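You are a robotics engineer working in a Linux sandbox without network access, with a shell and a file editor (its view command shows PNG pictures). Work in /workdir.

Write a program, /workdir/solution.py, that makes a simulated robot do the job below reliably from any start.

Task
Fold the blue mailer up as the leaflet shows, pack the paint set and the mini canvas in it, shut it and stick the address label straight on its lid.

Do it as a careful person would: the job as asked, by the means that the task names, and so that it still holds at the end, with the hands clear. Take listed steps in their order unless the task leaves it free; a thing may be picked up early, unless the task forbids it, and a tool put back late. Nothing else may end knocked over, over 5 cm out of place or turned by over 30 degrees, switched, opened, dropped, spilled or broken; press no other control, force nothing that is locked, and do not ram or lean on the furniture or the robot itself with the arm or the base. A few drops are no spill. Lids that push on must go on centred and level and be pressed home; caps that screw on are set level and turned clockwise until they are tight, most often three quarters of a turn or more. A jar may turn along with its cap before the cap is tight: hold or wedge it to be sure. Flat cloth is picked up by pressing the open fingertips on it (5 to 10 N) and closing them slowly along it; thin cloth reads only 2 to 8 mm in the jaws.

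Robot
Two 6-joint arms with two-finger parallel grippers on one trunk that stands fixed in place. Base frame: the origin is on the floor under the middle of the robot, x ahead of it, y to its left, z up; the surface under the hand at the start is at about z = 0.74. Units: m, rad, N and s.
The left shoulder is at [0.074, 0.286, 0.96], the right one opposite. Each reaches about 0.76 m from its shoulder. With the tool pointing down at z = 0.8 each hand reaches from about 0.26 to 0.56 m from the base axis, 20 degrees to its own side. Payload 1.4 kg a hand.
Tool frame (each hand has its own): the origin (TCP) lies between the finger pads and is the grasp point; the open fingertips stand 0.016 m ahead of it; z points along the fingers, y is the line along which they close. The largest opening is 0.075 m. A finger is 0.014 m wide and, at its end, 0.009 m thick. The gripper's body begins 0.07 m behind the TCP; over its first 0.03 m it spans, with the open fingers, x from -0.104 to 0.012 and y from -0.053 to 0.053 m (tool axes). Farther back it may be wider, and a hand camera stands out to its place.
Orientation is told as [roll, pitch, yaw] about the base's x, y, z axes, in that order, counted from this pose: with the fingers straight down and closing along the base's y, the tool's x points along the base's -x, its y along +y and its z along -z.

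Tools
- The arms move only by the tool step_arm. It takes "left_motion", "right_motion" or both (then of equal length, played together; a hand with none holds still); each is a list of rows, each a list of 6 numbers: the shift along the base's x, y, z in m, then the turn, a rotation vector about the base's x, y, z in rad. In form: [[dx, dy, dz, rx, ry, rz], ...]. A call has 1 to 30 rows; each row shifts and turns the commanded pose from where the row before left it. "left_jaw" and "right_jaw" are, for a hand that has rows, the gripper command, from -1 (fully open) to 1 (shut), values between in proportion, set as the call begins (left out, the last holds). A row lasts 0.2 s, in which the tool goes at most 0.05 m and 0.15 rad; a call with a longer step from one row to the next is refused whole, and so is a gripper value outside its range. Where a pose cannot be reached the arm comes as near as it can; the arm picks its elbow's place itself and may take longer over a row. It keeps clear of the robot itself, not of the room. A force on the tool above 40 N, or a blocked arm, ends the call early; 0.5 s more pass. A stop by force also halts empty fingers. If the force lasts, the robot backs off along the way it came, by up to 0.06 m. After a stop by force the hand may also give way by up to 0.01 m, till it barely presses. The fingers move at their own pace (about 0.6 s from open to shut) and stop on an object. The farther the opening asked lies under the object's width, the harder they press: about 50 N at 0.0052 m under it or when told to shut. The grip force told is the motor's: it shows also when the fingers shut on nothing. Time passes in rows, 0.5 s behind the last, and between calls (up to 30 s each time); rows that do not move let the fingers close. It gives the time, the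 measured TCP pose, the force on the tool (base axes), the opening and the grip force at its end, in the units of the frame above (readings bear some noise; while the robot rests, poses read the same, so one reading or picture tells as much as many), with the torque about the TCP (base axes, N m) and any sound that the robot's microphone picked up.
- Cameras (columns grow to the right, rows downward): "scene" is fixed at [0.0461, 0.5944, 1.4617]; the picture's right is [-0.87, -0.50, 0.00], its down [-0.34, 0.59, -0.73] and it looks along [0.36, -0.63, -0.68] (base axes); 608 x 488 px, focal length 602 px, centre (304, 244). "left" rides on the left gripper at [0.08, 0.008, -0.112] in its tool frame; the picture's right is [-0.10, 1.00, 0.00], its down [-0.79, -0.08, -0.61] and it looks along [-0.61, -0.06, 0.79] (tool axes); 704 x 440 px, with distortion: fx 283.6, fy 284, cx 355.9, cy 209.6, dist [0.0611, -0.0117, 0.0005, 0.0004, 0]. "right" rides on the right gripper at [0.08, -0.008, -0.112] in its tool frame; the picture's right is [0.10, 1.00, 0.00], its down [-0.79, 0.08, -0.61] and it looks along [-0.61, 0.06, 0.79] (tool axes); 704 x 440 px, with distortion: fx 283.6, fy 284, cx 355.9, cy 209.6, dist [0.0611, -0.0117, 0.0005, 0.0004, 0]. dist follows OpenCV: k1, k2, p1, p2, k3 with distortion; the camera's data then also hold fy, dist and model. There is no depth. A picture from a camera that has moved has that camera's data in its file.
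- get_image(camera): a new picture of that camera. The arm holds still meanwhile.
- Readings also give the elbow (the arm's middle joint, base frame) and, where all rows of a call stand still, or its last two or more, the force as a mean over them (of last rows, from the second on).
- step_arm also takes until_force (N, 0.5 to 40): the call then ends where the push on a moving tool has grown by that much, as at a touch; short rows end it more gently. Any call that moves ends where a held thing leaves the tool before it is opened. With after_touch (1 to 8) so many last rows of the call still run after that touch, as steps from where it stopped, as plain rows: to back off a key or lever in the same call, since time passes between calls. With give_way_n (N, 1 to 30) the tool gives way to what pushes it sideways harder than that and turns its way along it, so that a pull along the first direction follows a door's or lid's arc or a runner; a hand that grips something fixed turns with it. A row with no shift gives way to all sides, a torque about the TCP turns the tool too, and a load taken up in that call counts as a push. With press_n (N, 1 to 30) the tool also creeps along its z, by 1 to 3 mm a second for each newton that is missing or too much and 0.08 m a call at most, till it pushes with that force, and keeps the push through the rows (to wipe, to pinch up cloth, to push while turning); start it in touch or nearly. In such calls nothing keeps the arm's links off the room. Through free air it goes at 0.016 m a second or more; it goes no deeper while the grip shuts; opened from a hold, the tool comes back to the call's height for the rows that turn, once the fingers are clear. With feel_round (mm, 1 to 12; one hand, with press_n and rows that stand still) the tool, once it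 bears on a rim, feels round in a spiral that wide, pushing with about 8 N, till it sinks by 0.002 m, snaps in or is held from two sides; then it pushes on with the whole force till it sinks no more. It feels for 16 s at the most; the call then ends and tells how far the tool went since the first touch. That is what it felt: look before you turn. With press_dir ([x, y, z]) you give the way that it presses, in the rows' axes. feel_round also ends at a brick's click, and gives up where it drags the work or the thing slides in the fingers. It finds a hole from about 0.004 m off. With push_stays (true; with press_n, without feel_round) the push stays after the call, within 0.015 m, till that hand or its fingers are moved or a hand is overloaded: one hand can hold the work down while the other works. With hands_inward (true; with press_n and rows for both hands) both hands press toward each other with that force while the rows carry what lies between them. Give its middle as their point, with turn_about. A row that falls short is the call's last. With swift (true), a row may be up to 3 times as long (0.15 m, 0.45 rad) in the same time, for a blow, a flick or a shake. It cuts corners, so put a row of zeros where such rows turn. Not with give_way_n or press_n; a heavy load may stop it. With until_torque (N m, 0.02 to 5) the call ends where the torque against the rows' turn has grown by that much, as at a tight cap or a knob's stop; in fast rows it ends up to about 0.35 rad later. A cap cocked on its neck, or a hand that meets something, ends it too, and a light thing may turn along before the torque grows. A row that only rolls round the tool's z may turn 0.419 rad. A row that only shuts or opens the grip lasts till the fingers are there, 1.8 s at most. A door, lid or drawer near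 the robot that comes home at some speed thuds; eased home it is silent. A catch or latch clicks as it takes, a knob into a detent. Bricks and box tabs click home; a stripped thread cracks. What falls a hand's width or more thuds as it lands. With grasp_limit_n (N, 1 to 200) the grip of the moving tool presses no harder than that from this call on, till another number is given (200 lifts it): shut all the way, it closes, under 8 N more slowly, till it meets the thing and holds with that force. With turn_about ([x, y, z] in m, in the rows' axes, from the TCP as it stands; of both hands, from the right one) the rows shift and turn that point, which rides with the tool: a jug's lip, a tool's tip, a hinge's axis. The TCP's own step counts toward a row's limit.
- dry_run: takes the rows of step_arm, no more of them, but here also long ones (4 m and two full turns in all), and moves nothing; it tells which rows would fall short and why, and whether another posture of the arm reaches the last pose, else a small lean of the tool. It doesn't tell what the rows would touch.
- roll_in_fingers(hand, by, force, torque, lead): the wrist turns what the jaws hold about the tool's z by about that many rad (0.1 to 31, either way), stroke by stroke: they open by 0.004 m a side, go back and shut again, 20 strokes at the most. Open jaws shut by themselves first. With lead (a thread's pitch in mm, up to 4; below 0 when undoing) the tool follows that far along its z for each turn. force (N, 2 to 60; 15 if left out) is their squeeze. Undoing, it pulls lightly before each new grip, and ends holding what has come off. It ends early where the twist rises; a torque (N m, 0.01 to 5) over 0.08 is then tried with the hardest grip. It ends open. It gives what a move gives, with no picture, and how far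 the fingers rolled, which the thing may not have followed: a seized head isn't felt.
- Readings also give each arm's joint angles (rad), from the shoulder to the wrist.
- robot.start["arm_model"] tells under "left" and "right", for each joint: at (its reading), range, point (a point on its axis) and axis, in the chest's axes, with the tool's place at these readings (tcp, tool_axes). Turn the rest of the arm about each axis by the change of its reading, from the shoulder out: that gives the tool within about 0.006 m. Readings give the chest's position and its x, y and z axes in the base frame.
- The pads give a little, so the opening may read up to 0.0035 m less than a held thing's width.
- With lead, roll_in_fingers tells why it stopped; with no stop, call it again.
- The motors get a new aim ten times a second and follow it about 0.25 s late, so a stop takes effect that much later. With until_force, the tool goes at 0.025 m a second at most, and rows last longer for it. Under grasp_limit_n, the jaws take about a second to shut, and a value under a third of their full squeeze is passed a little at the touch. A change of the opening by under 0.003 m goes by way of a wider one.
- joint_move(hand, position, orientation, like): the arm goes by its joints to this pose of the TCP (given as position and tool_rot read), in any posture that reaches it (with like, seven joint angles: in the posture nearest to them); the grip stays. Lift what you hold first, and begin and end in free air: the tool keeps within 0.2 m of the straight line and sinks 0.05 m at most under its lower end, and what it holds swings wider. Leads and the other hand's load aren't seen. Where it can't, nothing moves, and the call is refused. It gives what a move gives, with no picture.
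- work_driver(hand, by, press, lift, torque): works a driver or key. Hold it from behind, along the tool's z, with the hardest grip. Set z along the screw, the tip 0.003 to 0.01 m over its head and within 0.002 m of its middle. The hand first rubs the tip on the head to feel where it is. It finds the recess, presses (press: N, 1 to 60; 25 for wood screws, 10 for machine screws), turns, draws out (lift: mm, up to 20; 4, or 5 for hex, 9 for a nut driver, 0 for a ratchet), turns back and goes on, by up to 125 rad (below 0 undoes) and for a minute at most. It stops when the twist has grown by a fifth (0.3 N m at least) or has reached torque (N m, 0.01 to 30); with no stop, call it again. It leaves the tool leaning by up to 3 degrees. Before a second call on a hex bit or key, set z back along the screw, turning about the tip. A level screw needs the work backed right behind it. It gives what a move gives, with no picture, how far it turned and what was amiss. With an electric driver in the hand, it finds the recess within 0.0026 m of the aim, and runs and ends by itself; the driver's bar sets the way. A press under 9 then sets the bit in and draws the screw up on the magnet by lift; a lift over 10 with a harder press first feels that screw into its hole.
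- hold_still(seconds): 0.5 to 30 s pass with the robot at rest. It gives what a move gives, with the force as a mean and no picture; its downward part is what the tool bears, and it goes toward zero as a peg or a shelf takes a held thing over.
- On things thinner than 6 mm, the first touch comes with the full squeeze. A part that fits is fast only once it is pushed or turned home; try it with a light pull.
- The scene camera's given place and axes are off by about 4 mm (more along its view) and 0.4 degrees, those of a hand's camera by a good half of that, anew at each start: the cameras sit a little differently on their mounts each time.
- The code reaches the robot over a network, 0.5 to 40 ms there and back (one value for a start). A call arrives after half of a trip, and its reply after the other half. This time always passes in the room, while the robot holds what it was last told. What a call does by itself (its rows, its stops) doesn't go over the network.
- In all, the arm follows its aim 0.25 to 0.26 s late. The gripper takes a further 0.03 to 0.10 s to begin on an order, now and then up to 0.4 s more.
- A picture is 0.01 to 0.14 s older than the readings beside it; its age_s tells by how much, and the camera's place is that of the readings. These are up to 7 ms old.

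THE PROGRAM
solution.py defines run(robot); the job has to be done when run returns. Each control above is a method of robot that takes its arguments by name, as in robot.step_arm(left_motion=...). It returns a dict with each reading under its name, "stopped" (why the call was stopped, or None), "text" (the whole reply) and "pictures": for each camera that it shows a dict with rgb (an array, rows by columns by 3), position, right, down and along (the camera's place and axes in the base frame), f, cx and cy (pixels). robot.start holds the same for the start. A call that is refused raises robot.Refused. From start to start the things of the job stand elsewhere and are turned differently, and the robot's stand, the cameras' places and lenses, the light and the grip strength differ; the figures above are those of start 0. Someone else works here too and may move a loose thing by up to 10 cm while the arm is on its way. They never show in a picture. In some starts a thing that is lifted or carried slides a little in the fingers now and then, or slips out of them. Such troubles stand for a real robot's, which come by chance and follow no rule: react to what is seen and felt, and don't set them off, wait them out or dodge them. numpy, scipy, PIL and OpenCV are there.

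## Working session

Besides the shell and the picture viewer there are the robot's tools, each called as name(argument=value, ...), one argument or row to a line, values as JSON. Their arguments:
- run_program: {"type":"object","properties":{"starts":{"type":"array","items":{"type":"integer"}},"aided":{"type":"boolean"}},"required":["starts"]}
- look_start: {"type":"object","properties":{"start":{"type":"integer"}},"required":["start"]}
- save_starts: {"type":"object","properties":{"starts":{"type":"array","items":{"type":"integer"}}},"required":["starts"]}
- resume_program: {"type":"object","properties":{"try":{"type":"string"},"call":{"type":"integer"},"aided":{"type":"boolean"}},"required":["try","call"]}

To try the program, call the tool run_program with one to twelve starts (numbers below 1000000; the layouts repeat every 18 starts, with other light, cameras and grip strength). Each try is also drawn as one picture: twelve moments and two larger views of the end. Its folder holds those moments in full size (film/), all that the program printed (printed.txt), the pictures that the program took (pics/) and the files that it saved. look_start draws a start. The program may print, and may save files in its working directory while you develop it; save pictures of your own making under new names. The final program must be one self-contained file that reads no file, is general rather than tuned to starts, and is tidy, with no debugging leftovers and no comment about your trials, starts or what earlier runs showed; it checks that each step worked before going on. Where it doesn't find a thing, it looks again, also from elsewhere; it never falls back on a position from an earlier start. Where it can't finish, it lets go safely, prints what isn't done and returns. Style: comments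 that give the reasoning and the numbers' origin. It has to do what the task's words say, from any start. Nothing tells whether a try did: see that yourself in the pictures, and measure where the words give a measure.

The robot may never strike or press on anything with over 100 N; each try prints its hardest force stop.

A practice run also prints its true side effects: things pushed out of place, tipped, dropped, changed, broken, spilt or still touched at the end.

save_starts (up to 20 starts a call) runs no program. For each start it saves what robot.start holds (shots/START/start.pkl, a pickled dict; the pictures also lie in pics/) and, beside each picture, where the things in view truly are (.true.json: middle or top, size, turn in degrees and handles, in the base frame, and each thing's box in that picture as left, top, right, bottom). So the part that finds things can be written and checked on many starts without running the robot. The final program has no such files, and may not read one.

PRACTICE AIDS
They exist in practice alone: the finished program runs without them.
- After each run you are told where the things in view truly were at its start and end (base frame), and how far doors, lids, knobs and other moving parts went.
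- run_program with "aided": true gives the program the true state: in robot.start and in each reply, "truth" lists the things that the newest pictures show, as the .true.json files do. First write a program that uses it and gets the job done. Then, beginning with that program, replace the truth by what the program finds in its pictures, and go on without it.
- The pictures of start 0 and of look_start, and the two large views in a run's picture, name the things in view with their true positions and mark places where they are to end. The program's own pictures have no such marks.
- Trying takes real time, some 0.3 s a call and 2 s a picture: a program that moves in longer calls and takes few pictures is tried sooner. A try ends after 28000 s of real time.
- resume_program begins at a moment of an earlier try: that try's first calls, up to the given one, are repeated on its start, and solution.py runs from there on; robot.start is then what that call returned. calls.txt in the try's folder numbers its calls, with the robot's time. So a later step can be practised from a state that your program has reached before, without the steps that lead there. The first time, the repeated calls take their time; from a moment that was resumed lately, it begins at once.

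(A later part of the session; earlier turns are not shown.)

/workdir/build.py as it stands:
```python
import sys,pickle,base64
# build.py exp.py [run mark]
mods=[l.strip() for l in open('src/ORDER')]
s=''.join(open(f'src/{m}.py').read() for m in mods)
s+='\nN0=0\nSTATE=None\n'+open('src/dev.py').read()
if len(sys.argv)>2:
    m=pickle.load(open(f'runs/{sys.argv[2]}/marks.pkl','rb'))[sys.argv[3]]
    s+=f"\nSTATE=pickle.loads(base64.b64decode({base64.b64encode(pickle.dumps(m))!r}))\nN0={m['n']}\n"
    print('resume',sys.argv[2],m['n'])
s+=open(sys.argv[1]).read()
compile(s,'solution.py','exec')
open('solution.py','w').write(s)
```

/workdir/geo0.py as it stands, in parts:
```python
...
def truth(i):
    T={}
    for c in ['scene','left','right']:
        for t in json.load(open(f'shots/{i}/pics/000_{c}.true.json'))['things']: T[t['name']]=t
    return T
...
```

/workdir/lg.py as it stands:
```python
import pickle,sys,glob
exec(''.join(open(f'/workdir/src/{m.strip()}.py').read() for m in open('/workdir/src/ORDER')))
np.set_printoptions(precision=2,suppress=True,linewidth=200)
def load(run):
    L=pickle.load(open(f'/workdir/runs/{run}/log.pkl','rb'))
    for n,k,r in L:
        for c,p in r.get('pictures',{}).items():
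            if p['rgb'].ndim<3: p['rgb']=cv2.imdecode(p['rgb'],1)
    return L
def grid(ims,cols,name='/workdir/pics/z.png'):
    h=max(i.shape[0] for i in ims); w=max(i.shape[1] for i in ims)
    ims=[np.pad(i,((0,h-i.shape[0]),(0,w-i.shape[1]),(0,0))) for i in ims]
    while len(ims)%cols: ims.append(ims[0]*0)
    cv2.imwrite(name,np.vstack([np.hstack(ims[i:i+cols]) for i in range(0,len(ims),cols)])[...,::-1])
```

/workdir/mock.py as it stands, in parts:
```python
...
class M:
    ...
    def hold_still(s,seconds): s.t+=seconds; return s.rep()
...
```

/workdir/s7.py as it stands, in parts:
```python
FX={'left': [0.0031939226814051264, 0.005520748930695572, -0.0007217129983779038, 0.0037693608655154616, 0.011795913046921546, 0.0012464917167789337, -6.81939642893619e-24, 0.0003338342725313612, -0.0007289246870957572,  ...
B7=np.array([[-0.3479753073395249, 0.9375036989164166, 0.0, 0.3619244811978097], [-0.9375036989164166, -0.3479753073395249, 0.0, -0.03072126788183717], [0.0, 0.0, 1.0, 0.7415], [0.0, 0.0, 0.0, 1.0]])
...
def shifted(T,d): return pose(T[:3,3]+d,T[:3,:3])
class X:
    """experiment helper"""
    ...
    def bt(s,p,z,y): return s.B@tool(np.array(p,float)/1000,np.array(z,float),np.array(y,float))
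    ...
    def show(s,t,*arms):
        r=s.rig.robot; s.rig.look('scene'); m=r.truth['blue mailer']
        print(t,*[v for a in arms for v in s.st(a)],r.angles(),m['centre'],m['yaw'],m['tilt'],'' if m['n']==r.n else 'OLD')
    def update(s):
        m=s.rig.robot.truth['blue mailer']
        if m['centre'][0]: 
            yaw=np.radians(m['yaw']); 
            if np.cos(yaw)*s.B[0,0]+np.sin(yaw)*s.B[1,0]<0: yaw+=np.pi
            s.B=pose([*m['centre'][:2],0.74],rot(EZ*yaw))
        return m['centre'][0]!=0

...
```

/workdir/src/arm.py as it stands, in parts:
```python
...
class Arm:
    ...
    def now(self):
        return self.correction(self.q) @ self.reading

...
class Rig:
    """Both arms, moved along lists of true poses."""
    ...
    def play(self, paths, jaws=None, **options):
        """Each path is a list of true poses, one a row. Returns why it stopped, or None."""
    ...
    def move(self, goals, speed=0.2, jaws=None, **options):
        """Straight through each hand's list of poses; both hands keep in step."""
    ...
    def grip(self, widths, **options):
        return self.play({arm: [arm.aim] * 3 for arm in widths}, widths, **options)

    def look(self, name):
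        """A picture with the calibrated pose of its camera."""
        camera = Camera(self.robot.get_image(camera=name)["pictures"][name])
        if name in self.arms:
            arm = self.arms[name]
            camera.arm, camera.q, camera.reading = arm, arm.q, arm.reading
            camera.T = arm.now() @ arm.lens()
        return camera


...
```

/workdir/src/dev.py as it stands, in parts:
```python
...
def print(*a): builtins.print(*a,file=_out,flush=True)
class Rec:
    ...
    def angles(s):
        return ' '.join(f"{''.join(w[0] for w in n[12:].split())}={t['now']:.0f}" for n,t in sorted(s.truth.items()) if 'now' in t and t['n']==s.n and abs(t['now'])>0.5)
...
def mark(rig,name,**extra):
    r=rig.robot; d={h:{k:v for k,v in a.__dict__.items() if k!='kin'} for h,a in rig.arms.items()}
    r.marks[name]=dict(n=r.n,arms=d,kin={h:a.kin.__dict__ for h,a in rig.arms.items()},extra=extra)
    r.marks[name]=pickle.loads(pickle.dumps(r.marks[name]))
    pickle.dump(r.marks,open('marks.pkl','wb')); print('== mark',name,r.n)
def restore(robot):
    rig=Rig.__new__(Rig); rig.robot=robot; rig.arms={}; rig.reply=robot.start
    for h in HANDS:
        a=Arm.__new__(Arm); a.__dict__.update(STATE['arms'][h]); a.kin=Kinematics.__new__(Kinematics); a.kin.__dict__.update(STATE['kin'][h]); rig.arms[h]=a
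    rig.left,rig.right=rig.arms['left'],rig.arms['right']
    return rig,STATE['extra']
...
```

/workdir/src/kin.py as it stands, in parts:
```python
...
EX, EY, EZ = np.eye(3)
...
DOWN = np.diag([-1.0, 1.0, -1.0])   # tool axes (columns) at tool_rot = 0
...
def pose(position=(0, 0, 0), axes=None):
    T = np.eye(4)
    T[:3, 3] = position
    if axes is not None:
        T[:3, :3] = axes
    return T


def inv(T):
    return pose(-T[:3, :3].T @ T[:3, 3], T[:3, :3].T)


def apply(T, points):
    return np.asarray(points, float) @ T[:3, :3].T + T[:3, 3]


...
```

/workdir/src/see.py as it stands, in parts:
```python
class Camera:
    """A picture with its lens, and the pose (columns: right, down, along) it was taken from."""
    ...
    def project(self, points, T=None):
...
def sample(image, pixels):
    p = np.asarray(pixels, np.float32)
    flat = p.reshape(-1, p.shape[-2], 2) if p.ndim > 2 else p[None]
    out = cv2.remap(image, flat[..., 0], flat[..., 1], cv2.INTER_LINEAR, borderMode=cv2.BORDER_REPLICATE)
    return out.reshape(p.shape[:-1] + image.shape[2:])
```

run_program(
  starts=[7],
  aided=true,
)

```text
start 7: the program ran to its end; ended at 31 s after 36 calls; force stops 0; side effects: post mailer is still touched; picture: runs/017_start7/film.png
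truly, at the start (base frame, m): blue mailer middle [0.362, -0.031, 0.741], turned -110.0 degrees; paint set middle [0.493, -0.265, 0.75], turned 102.0 degrees; blue mailer inside top [0.366, -0.032, 0.743], turned -110.0 degrees; mini canvas middle [0.409, -0.436, 0.748], turned 106.0 degrees; address label middle [0.53, 0.19, 0.815], turned -84.0 degrees; easel cheek middle [0.381, -0.558, 0.827], turned -90.0 degrees; easel cheek middle [0.381, -0.6, 0.827], turned -90.0 degrees; cross bar middle [0.38, -0.642, 0.764], turned 0.0 degrees; easel parts holder middle [0.38, -0.6, 0.749], turned -90.0 degrees; easel foot middle [0.375, -0.785, 0.752], turned -90.0 degrees; blue mailer left inner wall middle [0.425, 0.141, 0.741], turned to 0.0 degrees (shut 90.0, open 0.0); blue mailer left front ear middle [0.327, 0.096, 0.741], turned to -0.0 degrees (shut 90.0, open 0.0); blue mailer left wall top middle [0.414, 0.111, 0.741], turned to 0.0 degrees (shut 90.0, open 0.0); label feeder middle [0.577, 0.194, 0.777], turned -84.0 degrees; blue mailer left outer wall middle [0.403, 0.08, 0.741], turned to -0.0 degrees (shut 90.0, open 0.0); blue mailer right inner wall middle [0.298, -0.202, 0.741], turned to -0.0 degrees (shut 90.0, open 0.0)
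truly, at the end (base frame, m): blue mailer middle [0.366, -0.026, 0.741], turned -111.0 degrees; paint set middle [0.494, -0.265, 0.749], turned 101.0 degrees; blue mailer inside top [0.37, -0.028, 0.743], turned -111.0 degrees; mini canvas middle [0.409, -0.436, 0.748], turned 106.0 degrees; address label middle [0.53, 0.19, 0.815], turned -84.0 degrees; blue mailer back wall middle [0.44, -0.055, 0.741], turned to 0.0 degrees (shut 90.0, open 0.0); blue mailer front wall middle [0.293, 0.002, 0.742], turned to -0.0 degrees (shut 90.0, open 0.0); blue mailer right back ear middle [0.4, -0.153, 0.742], turned to 0.0 degrees (shut 90.0, open 0.0); blue mailer right outer wall middle [0.324, -0.137, 0.742], turned to 0.1 degrees (shut 90.0, open 0.0); blue mailer left front ear middle [0.333, 0.1, 0.742], turned to -0.0 degrees (shut 90.0, open 0.0); blue mailer lid middle [0.511, -0.083, 0.742], turned to 0.1 degrees (shut 90.0, open 0.0); blue mailer right wall top middle [0.312, -0.167, 0.742], turned to -0.0 degrees (shut 90.0, open 0.0); blue mailer right front ear middle [0.256, -0.098, 0.742], turned to 0.0 degrees (shut 90.0, open 0.0); blue mailer left back ear middle [0.476, 0.045, 0.742], turned to 0.0 degrees (shut 90.0, open 0.0); blue mailer right lid wing middle [0.476, -0.174, 0.742], turned to 0.0 degrees (shut 90.0, open 0.0); blue mailer left outer wall middle [0.409, 0.084, 0.742], turned to 0.1 degrees (shut 90.0, open 0.0)
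truly, parts that move: blue mailer left inner wall turns from 90 (shut) to 0 (open) degrees: 0 at the start, 0 to 0 on the way, 0 at the end; blue mailer left front ear turns from 90 (shut) to 0 (open) degrees: -0 at the start, -0 to -0 on the way, -0 at the end; blue mailer left wall top turns from 90 (shut) to 0 (open) degrees: 0 at the start, 0 to 0 on the way, -0 at the end; blue mailer left outer wall turns from 90 (shut) to 0 (open) degrees: -0 at the start, -0 to 0.1 on the way, 0.1 at the end; blue mailer right inner wall turns from 90 (shut) to 0 (open) degrees: -0 at the start, -0 to -0 on the way, -0 at the end; blue mailer right back ear turns from 90 (shut) to 0 (open) degrees: 0 at the start, 0 to 0 on the way, 0 at the end; blue mailer right outer wall turns from 90 (shut) to 0 (open) degrees: -0 at the start, -0 to 0.2 on the way, 0.1 at the end; blue mailer right wall top turns from 90 (shut) to 0 (open) degrees: -0 at the start, -0 to -0 on the way, -0 at the end
```

```bash
cd /workdir; cat runs/$(ls runs | tail -1)/out.txt; ls runs/$(ls runs | tail -1)/pics | grep -v json | grep -v scene
```

```text
down [ -22.05 -119.74    4.98] [27.6 -0.1] [ 0.  -1.7  1.4] 0.1 [17.69 27.85  5.45] [-30.6  -1.1] [ 6.2 -1.3 13.4] 0.0  [0.363, -0.029, 0.741] -110.0 0 
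('push', 0) [ -21.85 -114.38    4.99] [27.7  0.3] [ 0.  -3.2  1.6] 0.1 [17.7  27.84  5.45] [-30.6  -1.1] [ 5.7 -0.8 13. ] 0.0  [0.363, -0.029, 0.741] -110.0 0 
('push', 6) [ -22.28 -113.3     4.78] [27.6  0.1] [ 0.4  0.9 -1.2] 0.1 [17.56 27.89  5.45] [-30.6  -1.1] [ 5.3 -0.8 12.5] 0.0  [0.363, -0.028, 0.741] -110.0 0 
('push', 12) [ -22.95 -111.51    5.48] [27.5  0.2] [ 0.7  0.4 -0. ] 0.1 [17.28 28.02  5.55] [-30.7  -1.1] [ 5.4  0.  13. ] 0.0  [0.363, -0.028, 0.741] -110.0 0 
('push', 18) [ -23.71 -110.5     5.17] [27.4 -0.4] [-1.1 -4.5  2.6] 0.1 [17.16 28.62  5.46] [-30.8  -1. ] [ 5.4 -0.7 11.9] 0.0  [0.364, -0.028, 0.741] -111.0 0 
== mark a 20
3 [ -23.73 -110.08    6.78] [27.4 -0.4] [ 0.2 -0.9 -3.4] 0.1 fw=1 [0.364, -0.028, 0.741] -111.0 0 
6 [ -24.29 -109.5     9.29] [27.3 -0.3] [-0.4 -3.8 -4.9] 0.1 fw=3 [0.365, -0.028, 0.741] -111.0 0 
10 [ -24.95 -108.93   11.88] [27.  -0.1] [-1.2 -3.3 -2.6] 0.1 fw=5 [0.365, -0.027, 0.742] -111.0 0 
15 [ -24.78 -108.32   15.58] [26.8 -0.2] [-1.3 -3.3 -3.5] 0.1 bw=1 fw=6 [0.366, -0.027, 0.743] -111.0 1 
20 [ -25.57 -107.34   20.01] [26.8 -0.3] [ 0.3 -2.9 -5.2] 0.1 bw=2 fw=7 [0.366, -0.027, 0.743] -111.0 2 
30 [-22.68 -94.11  29.48] [27.4  1.8] [ 0.8 -0.1 -2.6] 0.1  [0.366, -0.026, 0.741] -111.0 0 
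40 [-21.99 -87.67  36.3 ] [27.4  2.4] [ 0.9  0.  -1.5] 0.1  [0.366, -0.026, 0.741] -111.0 0 
off [ -22.64 -118.59   35.85] [27.7  2.2] [-0.4  3.1 -2.3] 0.1  [0.366, -0.026, 0.741] -111.0 0 
== mark b 36
000_left.png
000_right.png
003_left.png
007_left.png
010_left.png
```

```bash
cd /workdir; python3 - <<'EOF'
from lg import *
L=load('017_start7')
import glob
ims=[]
for n,k,r in L:
    if n=='get_image' and 'left' in r['pictures']:
        c=Camera(r['pictures']['left']); Tc,Tr=pickle.load(open(f"runs/017_start7/portrait_{r['n']}.pkl",'rb')); c.T=Tc
        side=len(ims)==0
        a=np.arange(-130,130.1,0.6)/1000; z=np.arange(-260,30,0.6)/1000
        A,Z=np.meshgrid(a,z)
        P=np.stack([A,0*A,Z],-1) if side else np.stack([0*A,A,Z],-1)
        im=sample(c.rgb,c.project(apply(Tr,P))).copy()
        im=(255*(im/255.)**0.6).astype(np.uint8)
        for v in range(-120,121,20):
            cv2.line(im,(int((v+130)/0.6),0),(int((v+130)/0.6),8),(255,0,0)); cv2.putText(im,str(v),(int((v+130)/0.6)-12,20),0,0.3,(255,0,0))
            for w in range(-260,30,20): cv2.circle(im,(int((v+130)/0.6),int((w+260)/0.6)),1,(255,0,0) if v and w else (0,255,0))
        for w in range(-240,30,20): cv2.putText(im,str(w),(0,int((w+260)/0.6)),0,0.3,(255,0,0))
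        print(apply(inv(Tr),Tc[:3,3]))
        ims.append(im)
grid(ims,3)
EOF
```

```text
[ 0.    0.33 -0.07]
[-0.33  0.   -0.07]
[-0.33  0.   -0.07]
```

View /workdir/pics/z.png

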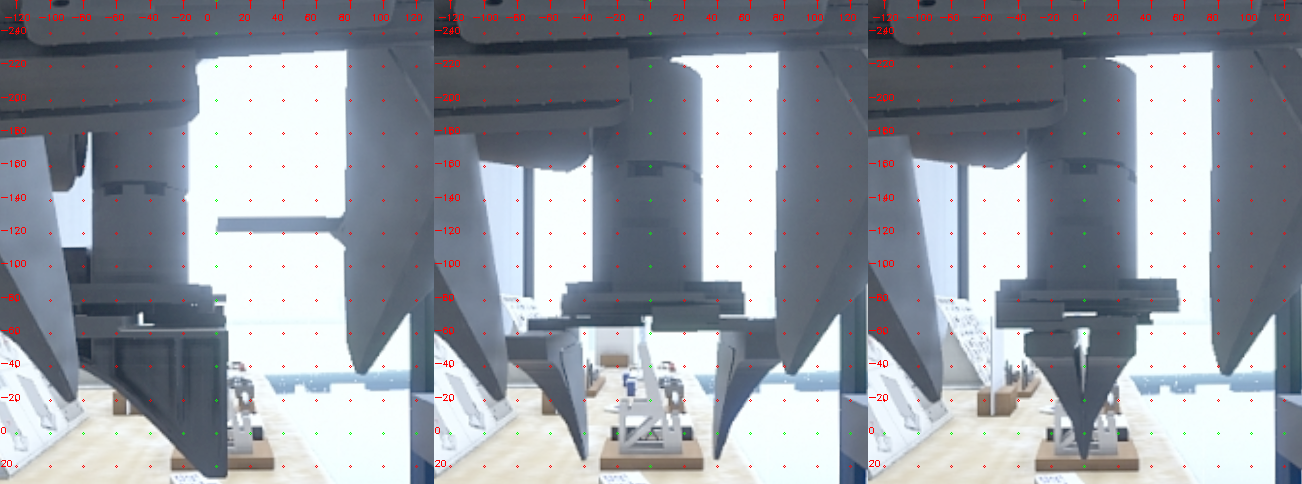

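```bash
cd /workdir; cat > e12.py <<'EOF'
def main(robot):
    rig=Rig(robot); L,R=rig.left,rig.right
    for h,a in rig.arms.items(): a.fix=np.array(FX[h]); a.aim=a.now()
    B=B7.copy(); B[2,3]=0.74
    x=X(rig,B); bt,show=x.bt,x.show
    rig.move({R:pose([0.26,-0.42,1.0],DOWN)})
    def S(a,z,w=70,u=-35):
        """inner fingertip 9 mm inside the crease; a>0 raises the outer finger"""
        t=np.radians(a); y=np.array([0,np.cos(t),-np.sin(t)]); zz=np.array([0,-np.sin(t),-np.cos(t)])
        return bt(np.array([u,-40,z])-y*w/2,zz,y)
    for lim,dz in ((10,-7),(14,-9),(7,-7)):
        rig.move({L:S(-1.5,40)},jaws={L:0.075})
        rig.move({L:[S(-1.5,dz)]*3},speed=0.05); show('down',L)
        rig.play({L:[L.aim]*8},{L:0},grasp_limit_n=lim); show(('shut',lim,rig.reply['left_gripper_force']),L)
        for a in (5,10,15,20,25,30,35,40):
            rig.move({L:[S(a,dz,68)]*2},speed=0.05); show(a,L)
            if a>5 and 'fw' not in robot.angles(): break
        rig.look('left')
        rig.grip({L:0.075},grasp_limit_n=200)
        rig.move({L:shifted(L.aim,[0,0,0.05])}); show('off'); x.update()
        if 'fw' in robot.angles(): break
    mark(rig,'a',B=x.B)
EOF
cat s7.py e12.py > exp12.py; python3 build.py exp12.py; python3 mock.py 7 4
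```

```text
5 [-35.   -73.87  -4.04] [ 0. -5.] [0. 0. 0.] 0.0  [0, 0, 0] 0 0 OLD
10 [-35.   -73.48  -1.1 ] [-0.  -9.9] [0. 0. 0.] 0.0  [0, 0, 0] 0 0 OLD
off  [0, 0, 0] 0 0 OLD
== mark a 40
```

run_program(
  starts=[7],
  aided=true,
)

```text
start 7: the program ran to its end; ended at 22 s after 18 calls; force stops 0; side effects: none; picture: runs/018_start7/film.png
truly, at the start (base frame, m): blue mailer middle [0.362, -0.031, 0.741], turned -110.0 degrees; paint set middle [0.493, -0.265, 0.75], turned 102.0 degrees; blue mailer inside top [0.366, -0.032, 0.743], turned -110.0 degrees; mini canvas middle [0.409, -0.436, 0.748], turned 106.0 degrees; address label middle [0.53, 0.19, 0.815], turned -84.0 degrees; easel cheek middle [0.381, -0.558, 0.827], turned -90.0 degrees; easel cheek middle [0.381, -0.6, 0.827], turned -90.0 degrees; cross bar middle [0.38, -0.642, 0.764], turned 0.0 degrees; easel parts holder middle [0.38, -0.6, 0.749], turned -90.0 degrees; easel foot middle [0.375, -0.785, 0.752], turned -90.0 degrees; blue mailer left inner wall middle [0.425, 0.141, 0.741], turned to 0.0 degrees (shut 90.0, open 0.0); blue mailer left front ear middle [0.327, 0.096, 0.741], turned to -0.0 degrees (shut 90.0, open 0.0); blue mailer left wall top middle [0.414, 0.111, 0.741], turned to 0.0 degrees (shut 90.0, open 0.0); label feeder middle [0.577, 0.194, 0.777], turned -84.0 degrees; blue mailer left outer wall middle [0.403, 0.08, 0.741], turned to -0.0 degrees (shut 90.0, open 0.0); blue mailer right inner wall middle [0.298, -0.202, 0.741], turned to -0.0 degrees (shut 90.0, open 0.0)
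truly, at the end (base frame, m): blue mailer middle [0.35, -0.024, 0.742], turned -110.0 degrees; paint set middle [0.493, -0.265, 0.749], turned 102.0 degrees; blue mailer inside top [0.353, -0.026, 0.743], turned -110.0 degrees; mini canvas middle [0.409, -0.436, 0.748], turned 106.0 degrees; address label middle [0.53, 0.19, 0.815], turned -84.0 degrees; blue mailer front wall middle [0.276, 0.002, 0.744], turned to 5.0 degrees (shut 90.0, open 0.0); blue mailer left front ear middle [0.314, 0.102, 0.744], turned to 0.0 degrees (shut 90.0, open 0.0); blue mailer left outer wall middle [0.39, 0.086, 0.742], turned to 0.0 degrees (shut 90.0, open 0.0); blue mailer left wall top middle [0.401, 0.117, 0.742], turned to -0.0 degrees (shut 90.0, open 0.0); blue mailer back wall middle [0.424, -0.051, 0.742], turned to -0.0 degrees (shut 90.0, open 0.0); blue mailer right front ear middle [0.241, -0.098, 0.744], turned to 0.0 degrees (shut 90.0, open 0.0); blue mailer left back ear middle [0.458, 0.049, 0.742], turned to 0.0 degrees (shut 90.0, open 0.0); blue mailer left inner wall middle [0.412, 0.147, 0.742], turned to -0.0 degrees (shut 90.0, open 0.0); blue mailer right outer wall middle [0.309, -0.135, 0.742], turned to 0.1 degrees (shut 90.0, open 0.0); blue mailer right back ear middle [0.386, -0.151, 0.742], turned to 0.0 degrees (shut 90.0, open 0.0); blue mailer right wall top middle [0.298, -0.166, 0.742], turned to -0.0 degrees (shut 90.0, open 0.0)
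truly, parts that move: blue mailer left inner wall turns from 90 (shut) to 0 (open) degrees: 0 at the start, 0 to 0 on the way, -0 at the end; blue mailer left front ear turns from 90 (shut) to 0 (open) degrees: -0 at the start, -0 to -0 on the way, 0 at the end; blue mailer left wall top turns from 90 (shut) to 0 (open) degrees: 0 at the start, 0 to 0 on the way, -0 at the end; blue mailer left outer wall turns from 90 (shut) to 0 (open) degrees: -0 at the start, -0 to 0.1 on the way, 0 at the end; blue mailer right inner wall turns from 90 (shut) to 0 (open) degrees: -0 at the start, -0 to -0 on the way, -0 at the end; blue mailer right wall top turns from 90 (shut) to 0 (open) degrees: -0 at the start, -0 to -0 on the way, -0 at the end; blue mailer right outer wall turns from 90 (shut) to 0 (open) degrees: -0 at the start, -0 to 0.2 on the way, 0.1 at the end; blue mailer right back ear turns from 90 (shut) to 0 (open) degrees: 0 at the start, 0 to 0 on the way, 0 at the end
EXC
```

```bash
cd /workdir; cat runs/$(ls runs | tail -1)/out.txt; ls runs/$(ls runs | tail -1)/pics | grep -v json | grep -v scene
```

```text
down [-35.62 -76.56   0.65] [-0.2  1.5] [ 0.4 -1.1 20.3] 74.7  [0.362, -0.031, 0.741] -110.0 0 
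('shut', 10, 10.8) [-36.04 -76.25   0.67] [-0.7  1.5] [ 1.3 -3.8 19. ] 65.7  [0.36, -0.03, 0.741] -110.0 0 
5 [-36.13 -75.5    4.47] [-0.8 -4.7] [ 1.9 -5.9 16.4] 65.6 fw=7 [0.36, -0.03, 0.741] -110.0 0 
10 [-36.08 -74.75   7.85] [-0.8 -9.9] [ 2.  -5.6 16. ] 65.3 fw=14 [0.36, -0.03, 0.741] -110.0 0 
15 [-36.08 -74.49  11.37] [ -0.9 -14.9] [ 3.  -0.8 13.3] 62.8 fw=19 [0.36, -0.03, 0.741] -110.0 0 
20 [-36.34 -71.12  12.43] [ -0.6 -19.4] [ 0.6  2.1 11.8] 47.7 fw=5 [0.358, -0.029, 0.741] -110.0 0 
25 [-36.17 -68.44  12.82] [ -0.6 -23.5] [0.3 0.9 6.2] 32.3 fw=5 [0.355, -0.027, 0.742] -110.0 0 
30 [-35.24 -69.75  11.01] [ -0.4 -28.5] [4.1 7.5 1.9] 11.1 fw=5 [0.35, -0.025, 0.742] -110.0 0 
Traceback (most recent call last):
  File "solution.py", line 400, in run
    try: main(rec)
         ~~~~^^^^^
  File "solution.py", line 452, in main
    rig.move({L:[S(a,dz,68)]*2},speed=0.05); show(a,L)
    ~~~~~~~~^^^^^^^^^^^^^^^^^^^^^^^^^^^^^^^
  File "solution.py", line 278, in move
    return self.play(paths, jaws, **options)
           ~~~~~~~~~^^^^^^^^^^^^^^^^^^^^^^^^
  File "solution.py", line 246, in play
    raise Trouble(f"the {arm.hand} hand can't reach {np.round(target[:3, 3], 3)} {found}")
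<run_path>.Trouble: the left hand can't reach [0.32 0.02 0.76] [ 0.82  1.33  0.72  1.66  1.3  -1.18]

000_left.png
000_right.png
```

```bash
cd /workdir; cat > e13.py <<'EOF'
def main(robot):
    rig=Rig(robot); L,R=rig.left,rig.right
    for h,a in rig.arms.items(): a.fix=np.array(FX[h]); a.aim=a.now()
    B=B7.copy(); B[2,3]=0.74
    x=X(rig,B); bt,show=x.bt,x.show
    rig.move({R:pose([0.26,-0.42,1.0],DOWN)})
    def S(a,z,w=70,d=9,u=-35):
        """inner fingertip d mm inside the crease; a>0 raises the outer finger"""
        t=np.radians(a); y=np.array([0,np.cos(t),-np.sin(t)]); zz=np.array([0,-np.sin(t),-np.cos(t)])
        return bt(np.array([u,-49+d,z])-y*w/2,zz,y)
    rig.move({L:S(-1.5,40)},jaws={L:0.075})
    for k in range(3):
        rig.move({L:[S(-1.5,15),S(-1.5,-7)]},speed=0.05); show('down',L)
        rig.play({L:[L.aim]*4},{L:0},grasp_limit_n=10); show(('shut',rig.reply['left_gripper_force']),L)
        w=L.opening*1000
        rig.move({L:[S(20,-10,w)]},speed=0.1); show('rocked',L)
        rig.grip({L:0.075},grasp_limit_n=200)
        rig.move({L:shifted(L.aim,[0,0,0.02])}); show('off'); x.update()
    mark(rig,'a',B=x.B)
    d=30
    rig.move({L:[S(5,15,75,15),S(10,15,75,d),S(24,15,75,d),S(24,-5,75,d)]},speed=0.08); show('down',L)
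    w0=75
    for w,wait in ((55,0),(45,0),(35,0),(28,0),(28,10),(22,0),(16,0),(12,0),(8,0)):
        for ww in np.arange(w0-6,w,-6).tolist()+[w]:
            rig.play({L:[S(24,-5,ww,d)]},{L:ww/1000})
        if wait: robot.hold_still(seconds=wait)
        show((w,rig.reply['left_gripper_force']),L); w0=min(75,w+30)
        rig.move({L:[S(24,-5,w0,d)]*2},jaws={L:w0/1000}); show('off'); x.update()
    rig.look('left')
    mark(rig,'b',B=x.B)
EOF
cat s7.py e13.py > exp13.py; python3 build.py exp13.py; python3 mock.py 7 4
```

```text
off  [0, 0, 0] 0 0 OLD
(8, 0) [-35.   -22.65  -3.37] [ -0.  -23.3] [0. 0. 0.] 8.0  [0, 0, 0] 0 0 OLD
off  [0, 0, 0] 0 0 OLD
== mark b 112
```

run_program(
  starts=[7],
  aided=true,
)

```text
start 7: the program ran to its end; ended at 118 s after 112 calls; force stops 0; side effects: post mailer is still touched; picture: runs/019_start7/film.png
truly, at the start (base frame, m): blue mailer middle [0.362, -0.031, 0.741], turned -110.0 degrees; paint set middle [0.493, -0.265, 0.75], turned 102.0 degrees; blue mailer inside top [0.366, -0.032, 0.743], turned -110.0 degrees; mini canvas middle [0.409, -0.436, 0.748], turned 106.0 degrees; address label middle [0.53, 0.19, 0.815], turned -84.0 degrees; easel cheek middle [0.381, -0.558, 0.827], turned -90.0 degrees; easel cheek middle [0.381, -0.6, 0.827], turned -90.0 degrees; cross bar middle [0.38, -0.642, 0.764], turned 0.0 degrees; easel parts holder middle [0.38, -0.6, 0.749], turned -90.0 degrees; easel foot middle [0.375, -0.785, 0.752], turned -90.0 degrees; blue mailer left inner wall middle [0.425, 0.141, 0.741], turned to 0.0 degrees (shut 90.0, open 0.0); blue mailer left front ear middle [0.327, 0.096, 0.741], turned to -0.0 degrees (shut 90.0, open 0.0); blue mailer left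 wall top middle [0.414, 0.111, 0.741], turned to 0.0 degrees (shut 90.0, open 0.0); label feeder middle [0.577, 0.194, 0.777], turned -84.0 degrees; blue mailer left outer wall middle [0.403, 0.08, 0.741], turned to -0.0 degrees (shut 90.0, open 0.0); blue mailer right inner wall middle [0.298, -0.202, 0.741], turned to -0.0 degrees (shut 90.0, open 0.0)
truly, at the end (base frame, m): blue mailer middle [0.335, -0.002, 0.741], turned -110.0 degrees; paint set middle [0.492, -0.265, 0.749], turned 102.0 degrees; blue mailer inside top [0.339, -0.004, 0.743], turned -110.0 degrees; mini canvas middle [0.409, -0.436, 0.748], turned 106.0 degrees; address label middle [0.53, 0.19, 0.815], turned -84.0 degrees; blue mailer front wall middle [0.262, 0.025, 0.744], turned to 4.8 degrees (shut 90.0, open 0.0); blue mailer left front ear middle [0.3, 0.124, 0.744], turned to 0.2 degrees (shut 90.0, open 0.0); blue mailer left outer wall middle [0.376, 0.108, 0.742], turned to 0.5 degrees (shut 90.0, open 0.0); blue mailer left wall top middle [0.388, 0.139, 0.742], turned to -0.0 degrees (shut 90.0, open 0.0); blue mailer back wall middle [0.409, -0.03, 0.742], turned to 0.0 degrees (shut 90.0, open 0.0); blue mailer right front ear middle [0.226, -0.075, 0.744], turned to 0.0 degrees (shut 90.0, open 0.0); blue mailer left back ear middle [0.444, 0.07, 0.742], turned to 0.3 degrees (shut 90.0, open 0.0); blue mailer left inner wall middle [0.399, 0.169, 0.742], turned to -0.0 degrees (shut 90.0, open 0.0); blue mailer right outer wall middle [0.294, -0.113, 0.742], turned to 0.1 degrees (shut 90.0, open 0.0); blue mailer right back ear middle [0.37, -0.129, 0.742], turned to 0.1 degrees (shut 90.0, open 0.0); blue mailer right wall top middle [0.282, -0.144, 0.742], turned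 to -0.0 degrees (shut 90.0, open 0.0)
truly, parts that move: blue mailer left inner wall turns from 90 (shut) to 0 (open) degrees: 0 at the start, 0 to 0 on the way, -0 at the end; blue mailer left front ear turns from 90 (shut) to 0 (open) degrees: -0 at the start, -0 to 0.2 on the way, 0.2 at the end; blue mailer left wall top turns from 90 (shut) to 0 (open) degrees: 0 at the start, 0 to 0 on the way, -0 at the end; blue mailer left outer wall turns from 90 (shut) to 0 (open) degrees: -0 at the start, -0 to 0.5 on the way, 0.5 at the end; blue mailer right inner wall turns from 90 (shut) to 0 (open) degrees: -0 at the start, -0 to -0 on the way, -0 at the end; blue mailer right wall top turns from 90 (shut) to 0 (open) degrees: -0 at the start, -0 to -0 on the way, -0 at the end; blue mailer right outer wall turns from 90 (shut) to 0 (open) degrees: -0 at the start, -0 to 0.2 on the way, 0.1 at the end; blue mailer right back ear turns from 90 (shut) to 0 (open) degrees: 0 at the start, 0 to 0.1 on the way, 0.1 at the end
```

```bash
cd /workdir; cat runs/$(ls runs | tail -1)/out.txt; ls runs/$(ls runs | tail -1)/pics | grep -v json | grep -v scene
```

```text
down [-35.23 -76.32   0.75] [-0.   1.6] [ 2.  -0.6 20.4] 74.8  [0.362, -0.031, 0.741] -110.0 0 
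('shut', 5.9) [-35.55 -75.87   0.65] [-0.3  1.6] [ 1.7 -3.2 18.9] 67.3  [0.36, -0.03, 0.741] -110.0 0 
rocked [-35.89 -69.42  11.52] [ -0.6 -19.1] [ 2.6  1.5 16.4] 50.0  [0.358, -0.029, 0.741] -110.0 0 
off  [0.36, -0.027, 0.742] -110.0 0 
down [-35.72 -75.19   0.27] [-0.6  1.3] [-0.2 -2.9 22. ] 74.5  [0.36, -0.027, 0.741] -110.0 0 
('shut', 6.8) [-35.97 -75.22   0.28] [-0.9  1.5] [ 1.1 -3.3 21. ] 67.4  [0.359, -0.027, 0.741] -110.0 0 
rocked [-36.55 -68.26  11.43] [ -1.  -18.7] [ 2.1  1.1 15.7] 50.5  [0.357, -0.026, 0.741] -110.0 0 
off  [0.357, -0.026, 0.742] -110.0 0 
down [-35.99 -75.49   0.27] [-0.3  1.4] [ 0.7 -4.8 21.2] 74.8  [0.357, -0.026, 0.741] -110.0 0 
('shut', 6.6) [-36.17 -75.41   0.28] [-0.6  1.5] [ 1.8 -2.9 19.8] 67.3 fw=1 [0.356, -0.025, 0.741] -110.0 0 
rocked [-36.49 -66.4    9.83] [ -1.  -18.5] [ 1.6  2.3 15.4] 39.8 fw=5 [0.353, -0.023, 0.741] -110.0 0 
off fw=5 [0.353, -0.023, 0.741] -111.0 0 
== mark a 29
down [-36.53 -52.91  19.15] [ -0.4 -23.2] [-1.1 -2.5 13.2] 74.7 fw=5 [0.354, -0.023, 0.741] -111.0 0 
(55, 0.1) [-36.65 -48.78  16.47] [ -0.7 -24.4] [ 0.3 -4.4 10.6] 54.2 fw=5 [0.35, -0.022, 0.741] -111.0 0 
off fw=5 [0.35, -0.021, 0.741] -111.0 0 
(45, 0.3) [-36.1  -47.39  14.78] [ -0.5 -24.8] [ 0.1 -4.5 10.4] 45.1 fw=5 [0.346, -0.019, 0.741] -111.0 0 
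off fw=5 [0.346, -0.019, 0.741] -111.0 0 
(35, 0.0) [-35.77 -46.11  13.11] [ -0.3 -25.5] [-0.3 -5.3  9. ] 34.7 fw=5 [0.341, -0.017, 0.741] -110.0 0 
off fw=5 [0.341, -0.017, 0.741] -110.0 0 
(28, 0.0) [-36.69 -43.96  11.42] [ -0.  -25.9] [4.  3.5 8.5] 27.5 fw=5 [0.337, -0.014, 0.741] -110.0 0 
off fw=5 [0.337, -0.014, 0.741] -110.0 0 
(28, 0.1) [-35.63 -44.95  11.64] [ -0.2 -26. ] [ 0.4 -6.1  9.3] 28.1 fw=5 [0.334, -0.012, 0.741] -110.0 0 
off fw=5 [0.334, -0.012, 0.741] -110.0 0 
(22, 0.1) [-36.06 -43.86  10.67] [  0.4 -26.5] [ 0.3 -8.3  7.6] 21.9 fw=5 [0.331, -0.01, 0.741] -110.0 0 
off fw=5 [0.332, -0.009, 0.741] -110.0 0 
(16, 0.1) [-36.29 -41.04   9.08] [  0.2 -26.5] [4.9 3.2 7. ] 15.9 fw=5 [0.331, -0.007, 0.741] -110.0 0 
off fw=5 [0.331, -0.007, 0.741] -110.0 0 
(12, 0.0) [-37.34 -39.35   8.28] [  0.  -26.4] [-0.5 -8.   5.5] 11.4 fw=5 [0.331, -0.005, 0.741] -110.0 0 
off fw=5 [0.331, -0.005, 0.741] -110.0 0 
(8, 0.1) [-37.97 -36.52   7.7 ] [ -0.1 -26.5] [-1.2 -6.9  5. ] 7.4 fw=5 [0.334, -0.003, 0.741] -110.0 0 
off fw=5 [0.335, -0.002, 0.741] -110.0 0 
== mark b 112
000_left.png
000_right.png
124_left.png
```

```bash
cd /workdir; cat > e13.py <<'EOF'
def main(robot):
    rig=Rig(robot); L,R=rig.left,rig.right
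    for h,a in rig.arms.items(): a.fix=np.array(FX[h]); a.aim=a.now()
    B=B7.copy(); B[2,3]=0.74
    x=X(rig,B); bt,show=x.bt,x.show
    rig.move({R:pose([0.26,-0.42,1.0],DOWN)})
    def S(a,z,w=70,d=9,u=-35):
        """inner fingertip d mm inside the crease; a>0 raises the outer finger"""
        t=np.radians(a); y=np.array([0,np.cos(t),-np.sin(t)]); zz=np.array([0,-np.sin(t),-np.cos(t)])
        return bt(np.array([u,-49+d,z])-y*w/2,zz,y)
    fw=lambda: robot.truth['blue mailer front wall']['now']
    rig.move({L:S(-1.5,40)},jaws={L:0.075})
    for k in range(6):
        d=9 if fw()<20 else 16
        rig.move({L:[S(-1.5,15,72,d),S(-1.5,-9,72,d)]},speed=0.05); show('down',L)
        rig.play({L:[L.aim]*9},{L:0},grasp_limit_n=11); show(('shut',rig.reply['left_gripper_force']),L)
        w=L.opening*1000
        for a in ((7,14) if k==0 else (7,14,20)):
            rig.move({L:[S(a,-9-a*0.2,w,d)]},speed=0.02); show(a,L); print('   ',fw())
        rig.grip({L:0.075},grasp_limit_n=200)
        rig.move({L:shifted(L.aim,[0,0,0.025])}); show('off'); x.update(); print('   ',fw())
        if fw()>30: break
    mark(rig,'a',B=x.B)
    if fw()<20: return
    H=lambda z: bt((45,25,z),(-0.5,0,-1),-EX)
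    rig.move({L:[S(-1.5,50,72,9)]})
    def P(t,r=48): t=np.radians(t); return bt((-35,-49-r*np.cos(t)-8,1.5+r*np.sin(t)),(0.3,0,-1),EY)
    rig.move({L:[shifted(P(0,75),[0,0,0.07]),P(8,70)]},jaws={L:0})
    rig.move({R:[H(80),H(-4)]},jaws={R:0})
    for a,wait in ((60,0),(90,0),(90,10),(105,0),(120,0),(135,0),(150,0),(165,0)):
        path=[P(8,65)]+[P(t) for t in np.arange(30,a+1,15)]
        rig.move({L:path+[path[-1]]*2},speed=0.1)
        if wait: robot.hold_still(seconds=wait)
        show(a,L,R); print('   ',fw())
        rig.move({L:path[::-1]},speed=0.1); show('off'); print('   ',fw())
    mark(rig,'b',B=x.B)
EOF
sed -i "s/fw=lambda: robot.truth\['blue mailer front wall'\]\['now'\]/fw=lambda: robot.truth.get('blue mailer front wall',{'now':0 if robot.n<5 else 35})['now']/" e13.py
cat s7.py e13.py > exp13.py; python3 build.py exp13.py; python3 mock.py 7 4
```

```text
    35
off  [0, 0, 0] 0 0 OLD
    35
== mark b 49
```

run_program(
  starts=[7],
  aided=true,
)

```text
start 7: the program ran to its end; ended at 96 s after 78 calls; force stops 1, the hardest at 40 N; side effects: post mailer is still touched; picture: runs/020_start7/film.png
truly, at the start (base frame, m): blue mailer middle [0.362, -0.031, 0.741], turned -110.0 degrees; paint set middle [0.493, -0.265, 0.75], turned 102.0 degrees; blue mailer inside top [0.366, -0.032, 0.743], turned -110.0 degrees; mini canvas middle [0.409, -0.436, 0.748], turned 106.0 degrees; address label middle [0.53, 0.19, 0.815], turned -84.0 degrees; easel cheek middle [0.381, -0.558, 0.827], turned -90.0 degrees; easel cheek middle [0.381, -0.6, 0.827], turned -90.0 degrees; cross bar middle [0.38, -0.642, 0.764], turned 0.0 degrees; easel parts holder middle [0.38, -0.6, 0.749], turned -90.0 degrees; easel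 foot middle [0.375, -0.785, 0.752], turned -90.0 degrees; blue mailer left inner wall middle [0.425, 0.141, 0.741], turned to 0.0 degrees (shut 90.0, open 0.0); blue mailer left front ear middle [0.327, 0.096, 0.741], turned to -0.0 degrees (shut 90.0, open 0.0); blue mailer left wall top middle [0.414, 0.111, 0.741], turned to 0.0 degrees (shut 90.0, open 0.0); label feeder middle [0.577, 0.194, 0.777], turned -84.0 degrees; blue mailer left outer wall middle [0.403, 0.08, 0.741], turned to -0.0 degrees (shut 90.0, open 0.0); blue mailer right inner wall middle [0.298, -0.202, 0.741], turned to -0.0 degrees (shut 90.0, open 0.0)
truly, at the end (base frame, m): blue mailer middle [0.361, -0.023, 0.741], turned -110.0 degrees; paint set middle [0.492, -0.265, 0.749], turned 103.0 degrees; blue mailer inside top [0.365, -0.025, 0.743], turned -110.0 degrees; mini canvas middle [0.409, -0.436, 0.748], turned 106.0 degrees; address label middle [0.53, 0.19, 0.815], turned -84.0 degrees; blue mailer front wall middle [0.289, 0.003, 0.75], turned to 17.6 degrees (shut 90.0, open 0.0); blue mailer left front ear middle [0.326, 0.102, 0.75], turned to 0.0 degrees (shut 90.0, open 0.0); blue mailer left outer wall middle [0.401, 0.088, 0.742], turned to 0.5 degrees (shut 90.0, open 0.0); blue mailer left wall top middle [0.413, 0.119, 0.742], turned to -0.1 degrees (shut 90.0, open 0.0); blue mailer right front ear middle [0.254, -0.097, 0.75], turned to 0.0 degrees (shut 90.0, open 0.0); blue mailer back wall middle [0.435, -0.05, 0.741], turned to 0.0 degrees (shut 90.0, open 0.0); blue mailer left inner wall middle [0.423, 0.149, 0.742], turned to -0.1 degrees (shut 90.0, open 0.0); blue mailer left back ear middle [0.47, 0.05, 0.741], turned to 0.0 degrees (shut 90.0, open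 0.0); blue mailer right outer wall middle [0.321, -0.134, 0.742], turned to 0.1 degrees (shut 90.0, open 0.0); blue mailer right wall top middle [0.31, -0.165, 0.742], turned to -0.1 degrees (shut 90.0, open 0.0); blue mailer right back ear middle [0.397, -0.149, 0.742], turned to 0.1 degrees (shut 90.0, open 0.0)
truly, parts that move: blue mailer left inner wall turns from 90 (shut) to 0 (open) degrees: 0 at the start, -0.1 to 0 on the way, -0.1 at the end; blue mailer left front ear turns from 90 (shut) to 0 (open) degrees: -0 at the start, -0 to -0 on the way, 0 at the end; blue mailer left wall top turns from 90 (shut) to 0 (open) degrees: 0 at the start, -0.1 to 0 on the way, -0.1 at the end; blue mailer left outer wall turns from 90 (shut) to 0 (open) degrees: -0 at the start, -0 to 0.9 on the way, 0.5 at the end; blue mailer right inner wall turns from 90 (shut) to 0 (open) degrees: -0 at the start, -0 to -0 on the way, -0 at the end; blue mailer right wall top turns from 90 (shut) to 0 (open) degrees: -0 at the start, -0.1 to -0 on the way, -0.1 at the end; blue mailer right outer wall turns from 90 (shut) to 0 (open) degrees: -0 at the start, -0 to 0.4 on the way, 0.1 at the end; blue mailer right back ear turns from 90 (shut) to 0 (open) degrees: 0 at the start, 0 to 0.1 on the way, 0.1 at the end
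```

```bash
cd /workdir; cat runs/$(ls runs | tail -1)/out.txt | sed -z 's/\n    / =>/g'
```

```text
down [-36.58 -76.66   0.46] [-0.5  1.6] [ 3.1  3.3 22.1] 74.6  [0.362, -0.031, 0.742] -110.0 0 
('shut', 9.7) [-37.4  -77.48   0.27] [-0.8  1.5] [ 2.7 -2.2 23.2] 65.9  [0.36, -0.03, 0.741] -110.0 0 
7 [-37.42 -76.07   5.08] [-1.6 -6.9] [ 2.7 -6.  21.1] 65.5 fw=10 [0.36, -0.03, 0.741] -110.0 0  =>9.7
14 [-37.75 -75.11   9.38] [ -1.5 -14.1] [ 3.8 -4.  22.5] 63.8 fw=18 [0.36, -0.03, 0.741] -110.0 0  =>18.1
off fw=3 [0.36, -0.03, 0.742] -110.0 0  =>2.7
down [-36.54 -76.46  -0.35] [-0.6  1.2] [ 2.4 -3.1 27.8] 74.6 fw=3 [0.36, -0.03, 0.741] -110.0 0 
('shut', 0.0) [-36.12 -74.97   2.07] [-0.7  1.5] [ 2.3 -2.7 28. ] 72.0 fw=3 [0.359, -0.029, 0.741] -110.0 0 
7 [-36.73 -74.87   4.36] [-1.1 -6.1] [ 6.  -5.6 24.8] 71.2 fw=3 [0.359, -0.029, 0.741] -110.0 0  =>2.7
14 [-37.31 -75.13   8.36] [ -1.5 -13.5] [ 4.1 -1.6 24. ] 71.2 fw=3 [0.36, -0.029, 0.741] -110.0 0  =>2.7
20 [-37.01 -73.8   12.65] [ -1.5 -19.3] [ 4.1 -0.4 24.9] 71.2 fw=3 [0.36, -0.029, 0.741] -110.0 0  =>2.7
off fw=3 [0.359, -0.029, 0.742] -110.0 0  =>2.7
down [-36.25 -77.27  -0.44] [-0.7  1.3] [ 2.2 -2.  27.2] 74.7 fw=3 [0.359, -0.029, 0.741] -110.0 0 
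('shut', 8.8) [-36.85 -76.79  -0.12] [-1.3  1.4] [ 2.5 -2.8 26.2] 65.0 fw=3 [0.358, -0.028, 0.741] -110.0 0 
7 [-37.69 -76.3    4.77] [-1.4 -7.5] [ 4.7 -2.2 24.4] 63.9 fw=13 [0.358, -0.028, 0.741] -110.0 0  =>13.0
14 [-37.89 -75.43   8.38] [ -1.4 -14.5] [ 5.  -2.6 24.9] 63.6 fw=21 [0.358, -0.028, 0.741] -110.0 0  =>21.1
20 [-37.92 -74.22  11.56] [ -1.2 -20.2] [ 3.7 -1.  24.5] 62.6 fw=28 [0.358, -0.028, 0.741] -110.0 0  =>28.0
off fw=9 [0.359, -0.026, 0.741] -110.0 0  =>8.7
down [-38.22 -77.93  -0.52] [-0.5  1.2] [ 2.1 -2.1 26.5] 74.5 fw=9 [0.359, -0.026, 0.741] -110.0 0 
('shut', 7.8) [-38.45 -76.68  -0.61] [-1.   1.2] [ 3.4 -4.  27.3] 66.4 fw=8 low=1 [0.357, -0.025, 0.741] -110.0 0 
7 [-38.67 -75.81   4.19] [-1.2 -6.9] [ 5.  -4.4 26.2] 65.0 fw=18 low=1 [0.357, -0.025, 0.741] -110.0 0  =>18.3
14 [-39.07 -75.15   8.11] [ -1.6 -14.2] [ 3.7 -2.9 25.2] 64.2 fw=27 low=1 [0.357, -0.025, 0.741] -110.0 0  =>26.9
20 [-38.94 -73.44  11.47] [ -1.3 -19.8] [ 3.8 -1.  24.1] 63.5 fw=34 low=1 [0.357, -0.025, 0.741] -110.0 0  =>34.2
off fw=12 low=1 [0.358, -0.025, 0.741] -110.0 0  =>11.7
down [-38.92 -78.35  -1.  ] [-1.1  1.1] [ 2.1 -3.8 29.3] 74.7 fw=12 low=1 [0.358, -0.025, 0.741] -110.0 0 
('shut', 9.1) [-40.03 -77.84  -1.29] [-1.5  1.2] [ 3.4 -3.4 28.4] 65.4 fw=12 low=1 [0.356, -0.024, 0.741] -110.0 0 
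7 [-40.31 -76.79   4.02] [-2.  -7.8] [ 5.5 -2.8 27.6] 63.4 fw=22 low=1 [0.356, -0.024, 0.741] -110.0 0  =>22.1
14 [-39.69 -75.15   8.33] [ -2.1 -14.4] [ 3.6 -2.4 24.6] 62.8 fw=30 low=1 [0.356, -0.024, 0.741] -110.0 0  =>30.5
20 [-40.03 -73.35  11.51] [ -1.7 -20.3] [ 3.8 -1.  24.7] 61.9 fw=38 low=1 [0.356, -0.024, 0.741] -110.0 0  =>37.7
off fw=14 low=1 [0.357, -0.024, 0.742] -110.0 0  =>14.0
down [-38.26 -77.59  -1.2 ] [-1.1  1. ] [ 4.1 -3.7 29. ] 74.8 fw=14 low=1 [0.357, -0.024, 0.741] -110.0 0 
('shut', 11.8) [-39.19 -77.45  -1.29] [-1.3  1.2] [ 4.1 -4.8 28.8] 63.1 fw=14 low=1 [0.356, -0.023, 0.741] -109.0 0 
7 [-39.46 -76.08   3.61] [-1.7 -7.8] [ 5.  -5.9 28.2] 62.3 fw=25 low=1 [0.356, -0.023, 0.741] -109.0 0  =>24.7
14 [-39.19 -74.65   7.93] [ -1.8 -14.3] [ 4.1 -2.7 25.3] 61.6 fw=33 low=1 [0.356, -0.023, 0.741] -109.0 0  =>32.8
20 [-39.12 -72.77  11.61] [ -1.3 -20.5] [ 4.3  0.2 25.4] 60.3 fw=40 low=1 [0.356, -0.022, 0.741] -109.0 0  =>40.4
off fw=18 [0.361, -0.023, 0.742] -110.0 0  =>17.6
== mark a 78
```

```bash
cd /workdir; cat > e14.py <<'EOF'
def main(robot):
    rig,ex=restore(robot); L,R=rig.left,rig.right
    x=X(rig,ex['B']); bt,show=x.bt,x.show
    fw=lambda: robot.truth.get('blue mailer front wall',{'now':0})['now']
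    H=lambda z: bt((50,20,z),(-0.55,0,-1),-EX)
    rig.move({L:[shifted(L.aim,[0,0,0.04])]})
    def P(t,r=48): t=np.radians(t); return bt((-30,-49-r*np.cos(t)-8,1.5+r*np.sin(t)),(0.45,0,-1),EY)
    rig.move({L:[shifted(P(0,75),[0,0,0.07]),P(6,68)]},jaws={L:0})
    rig.move({R:[H(80),H(-5)]},jaws={R:0})
    for a,wait in ((60,0),(60,15),(90,0),(90,15),(105,0),(120,0),(135,0),(150,0),(165,0)):
        path=[P(6,68),P(15,52)]+[P(t) for t in np.arange(30,a+1,15)]
        rig.move({L:path+[path[-1]]*2},speed=0.1)
        if wait: robot.hold_still(seconds=wait)
        show((a,wait),L,R); print('   ',fw())
        rig.move({L:path[::-1]},speed=0.1); show('off'); print('   ',fw())
    mark(rig,'b',B=x.B)
    robot.hold_still(seconds=30); show('late'); print('   ',fw())
EOF
cat s7.py e14.py > exp14.py; python3 build.py exp14.py 020_start7 a; python3 mock.py 7 4
```

```text
resume 020_start7 78
    0
== mark b 119
late  [0, 0, 0] 0 0 OLD
    0
```

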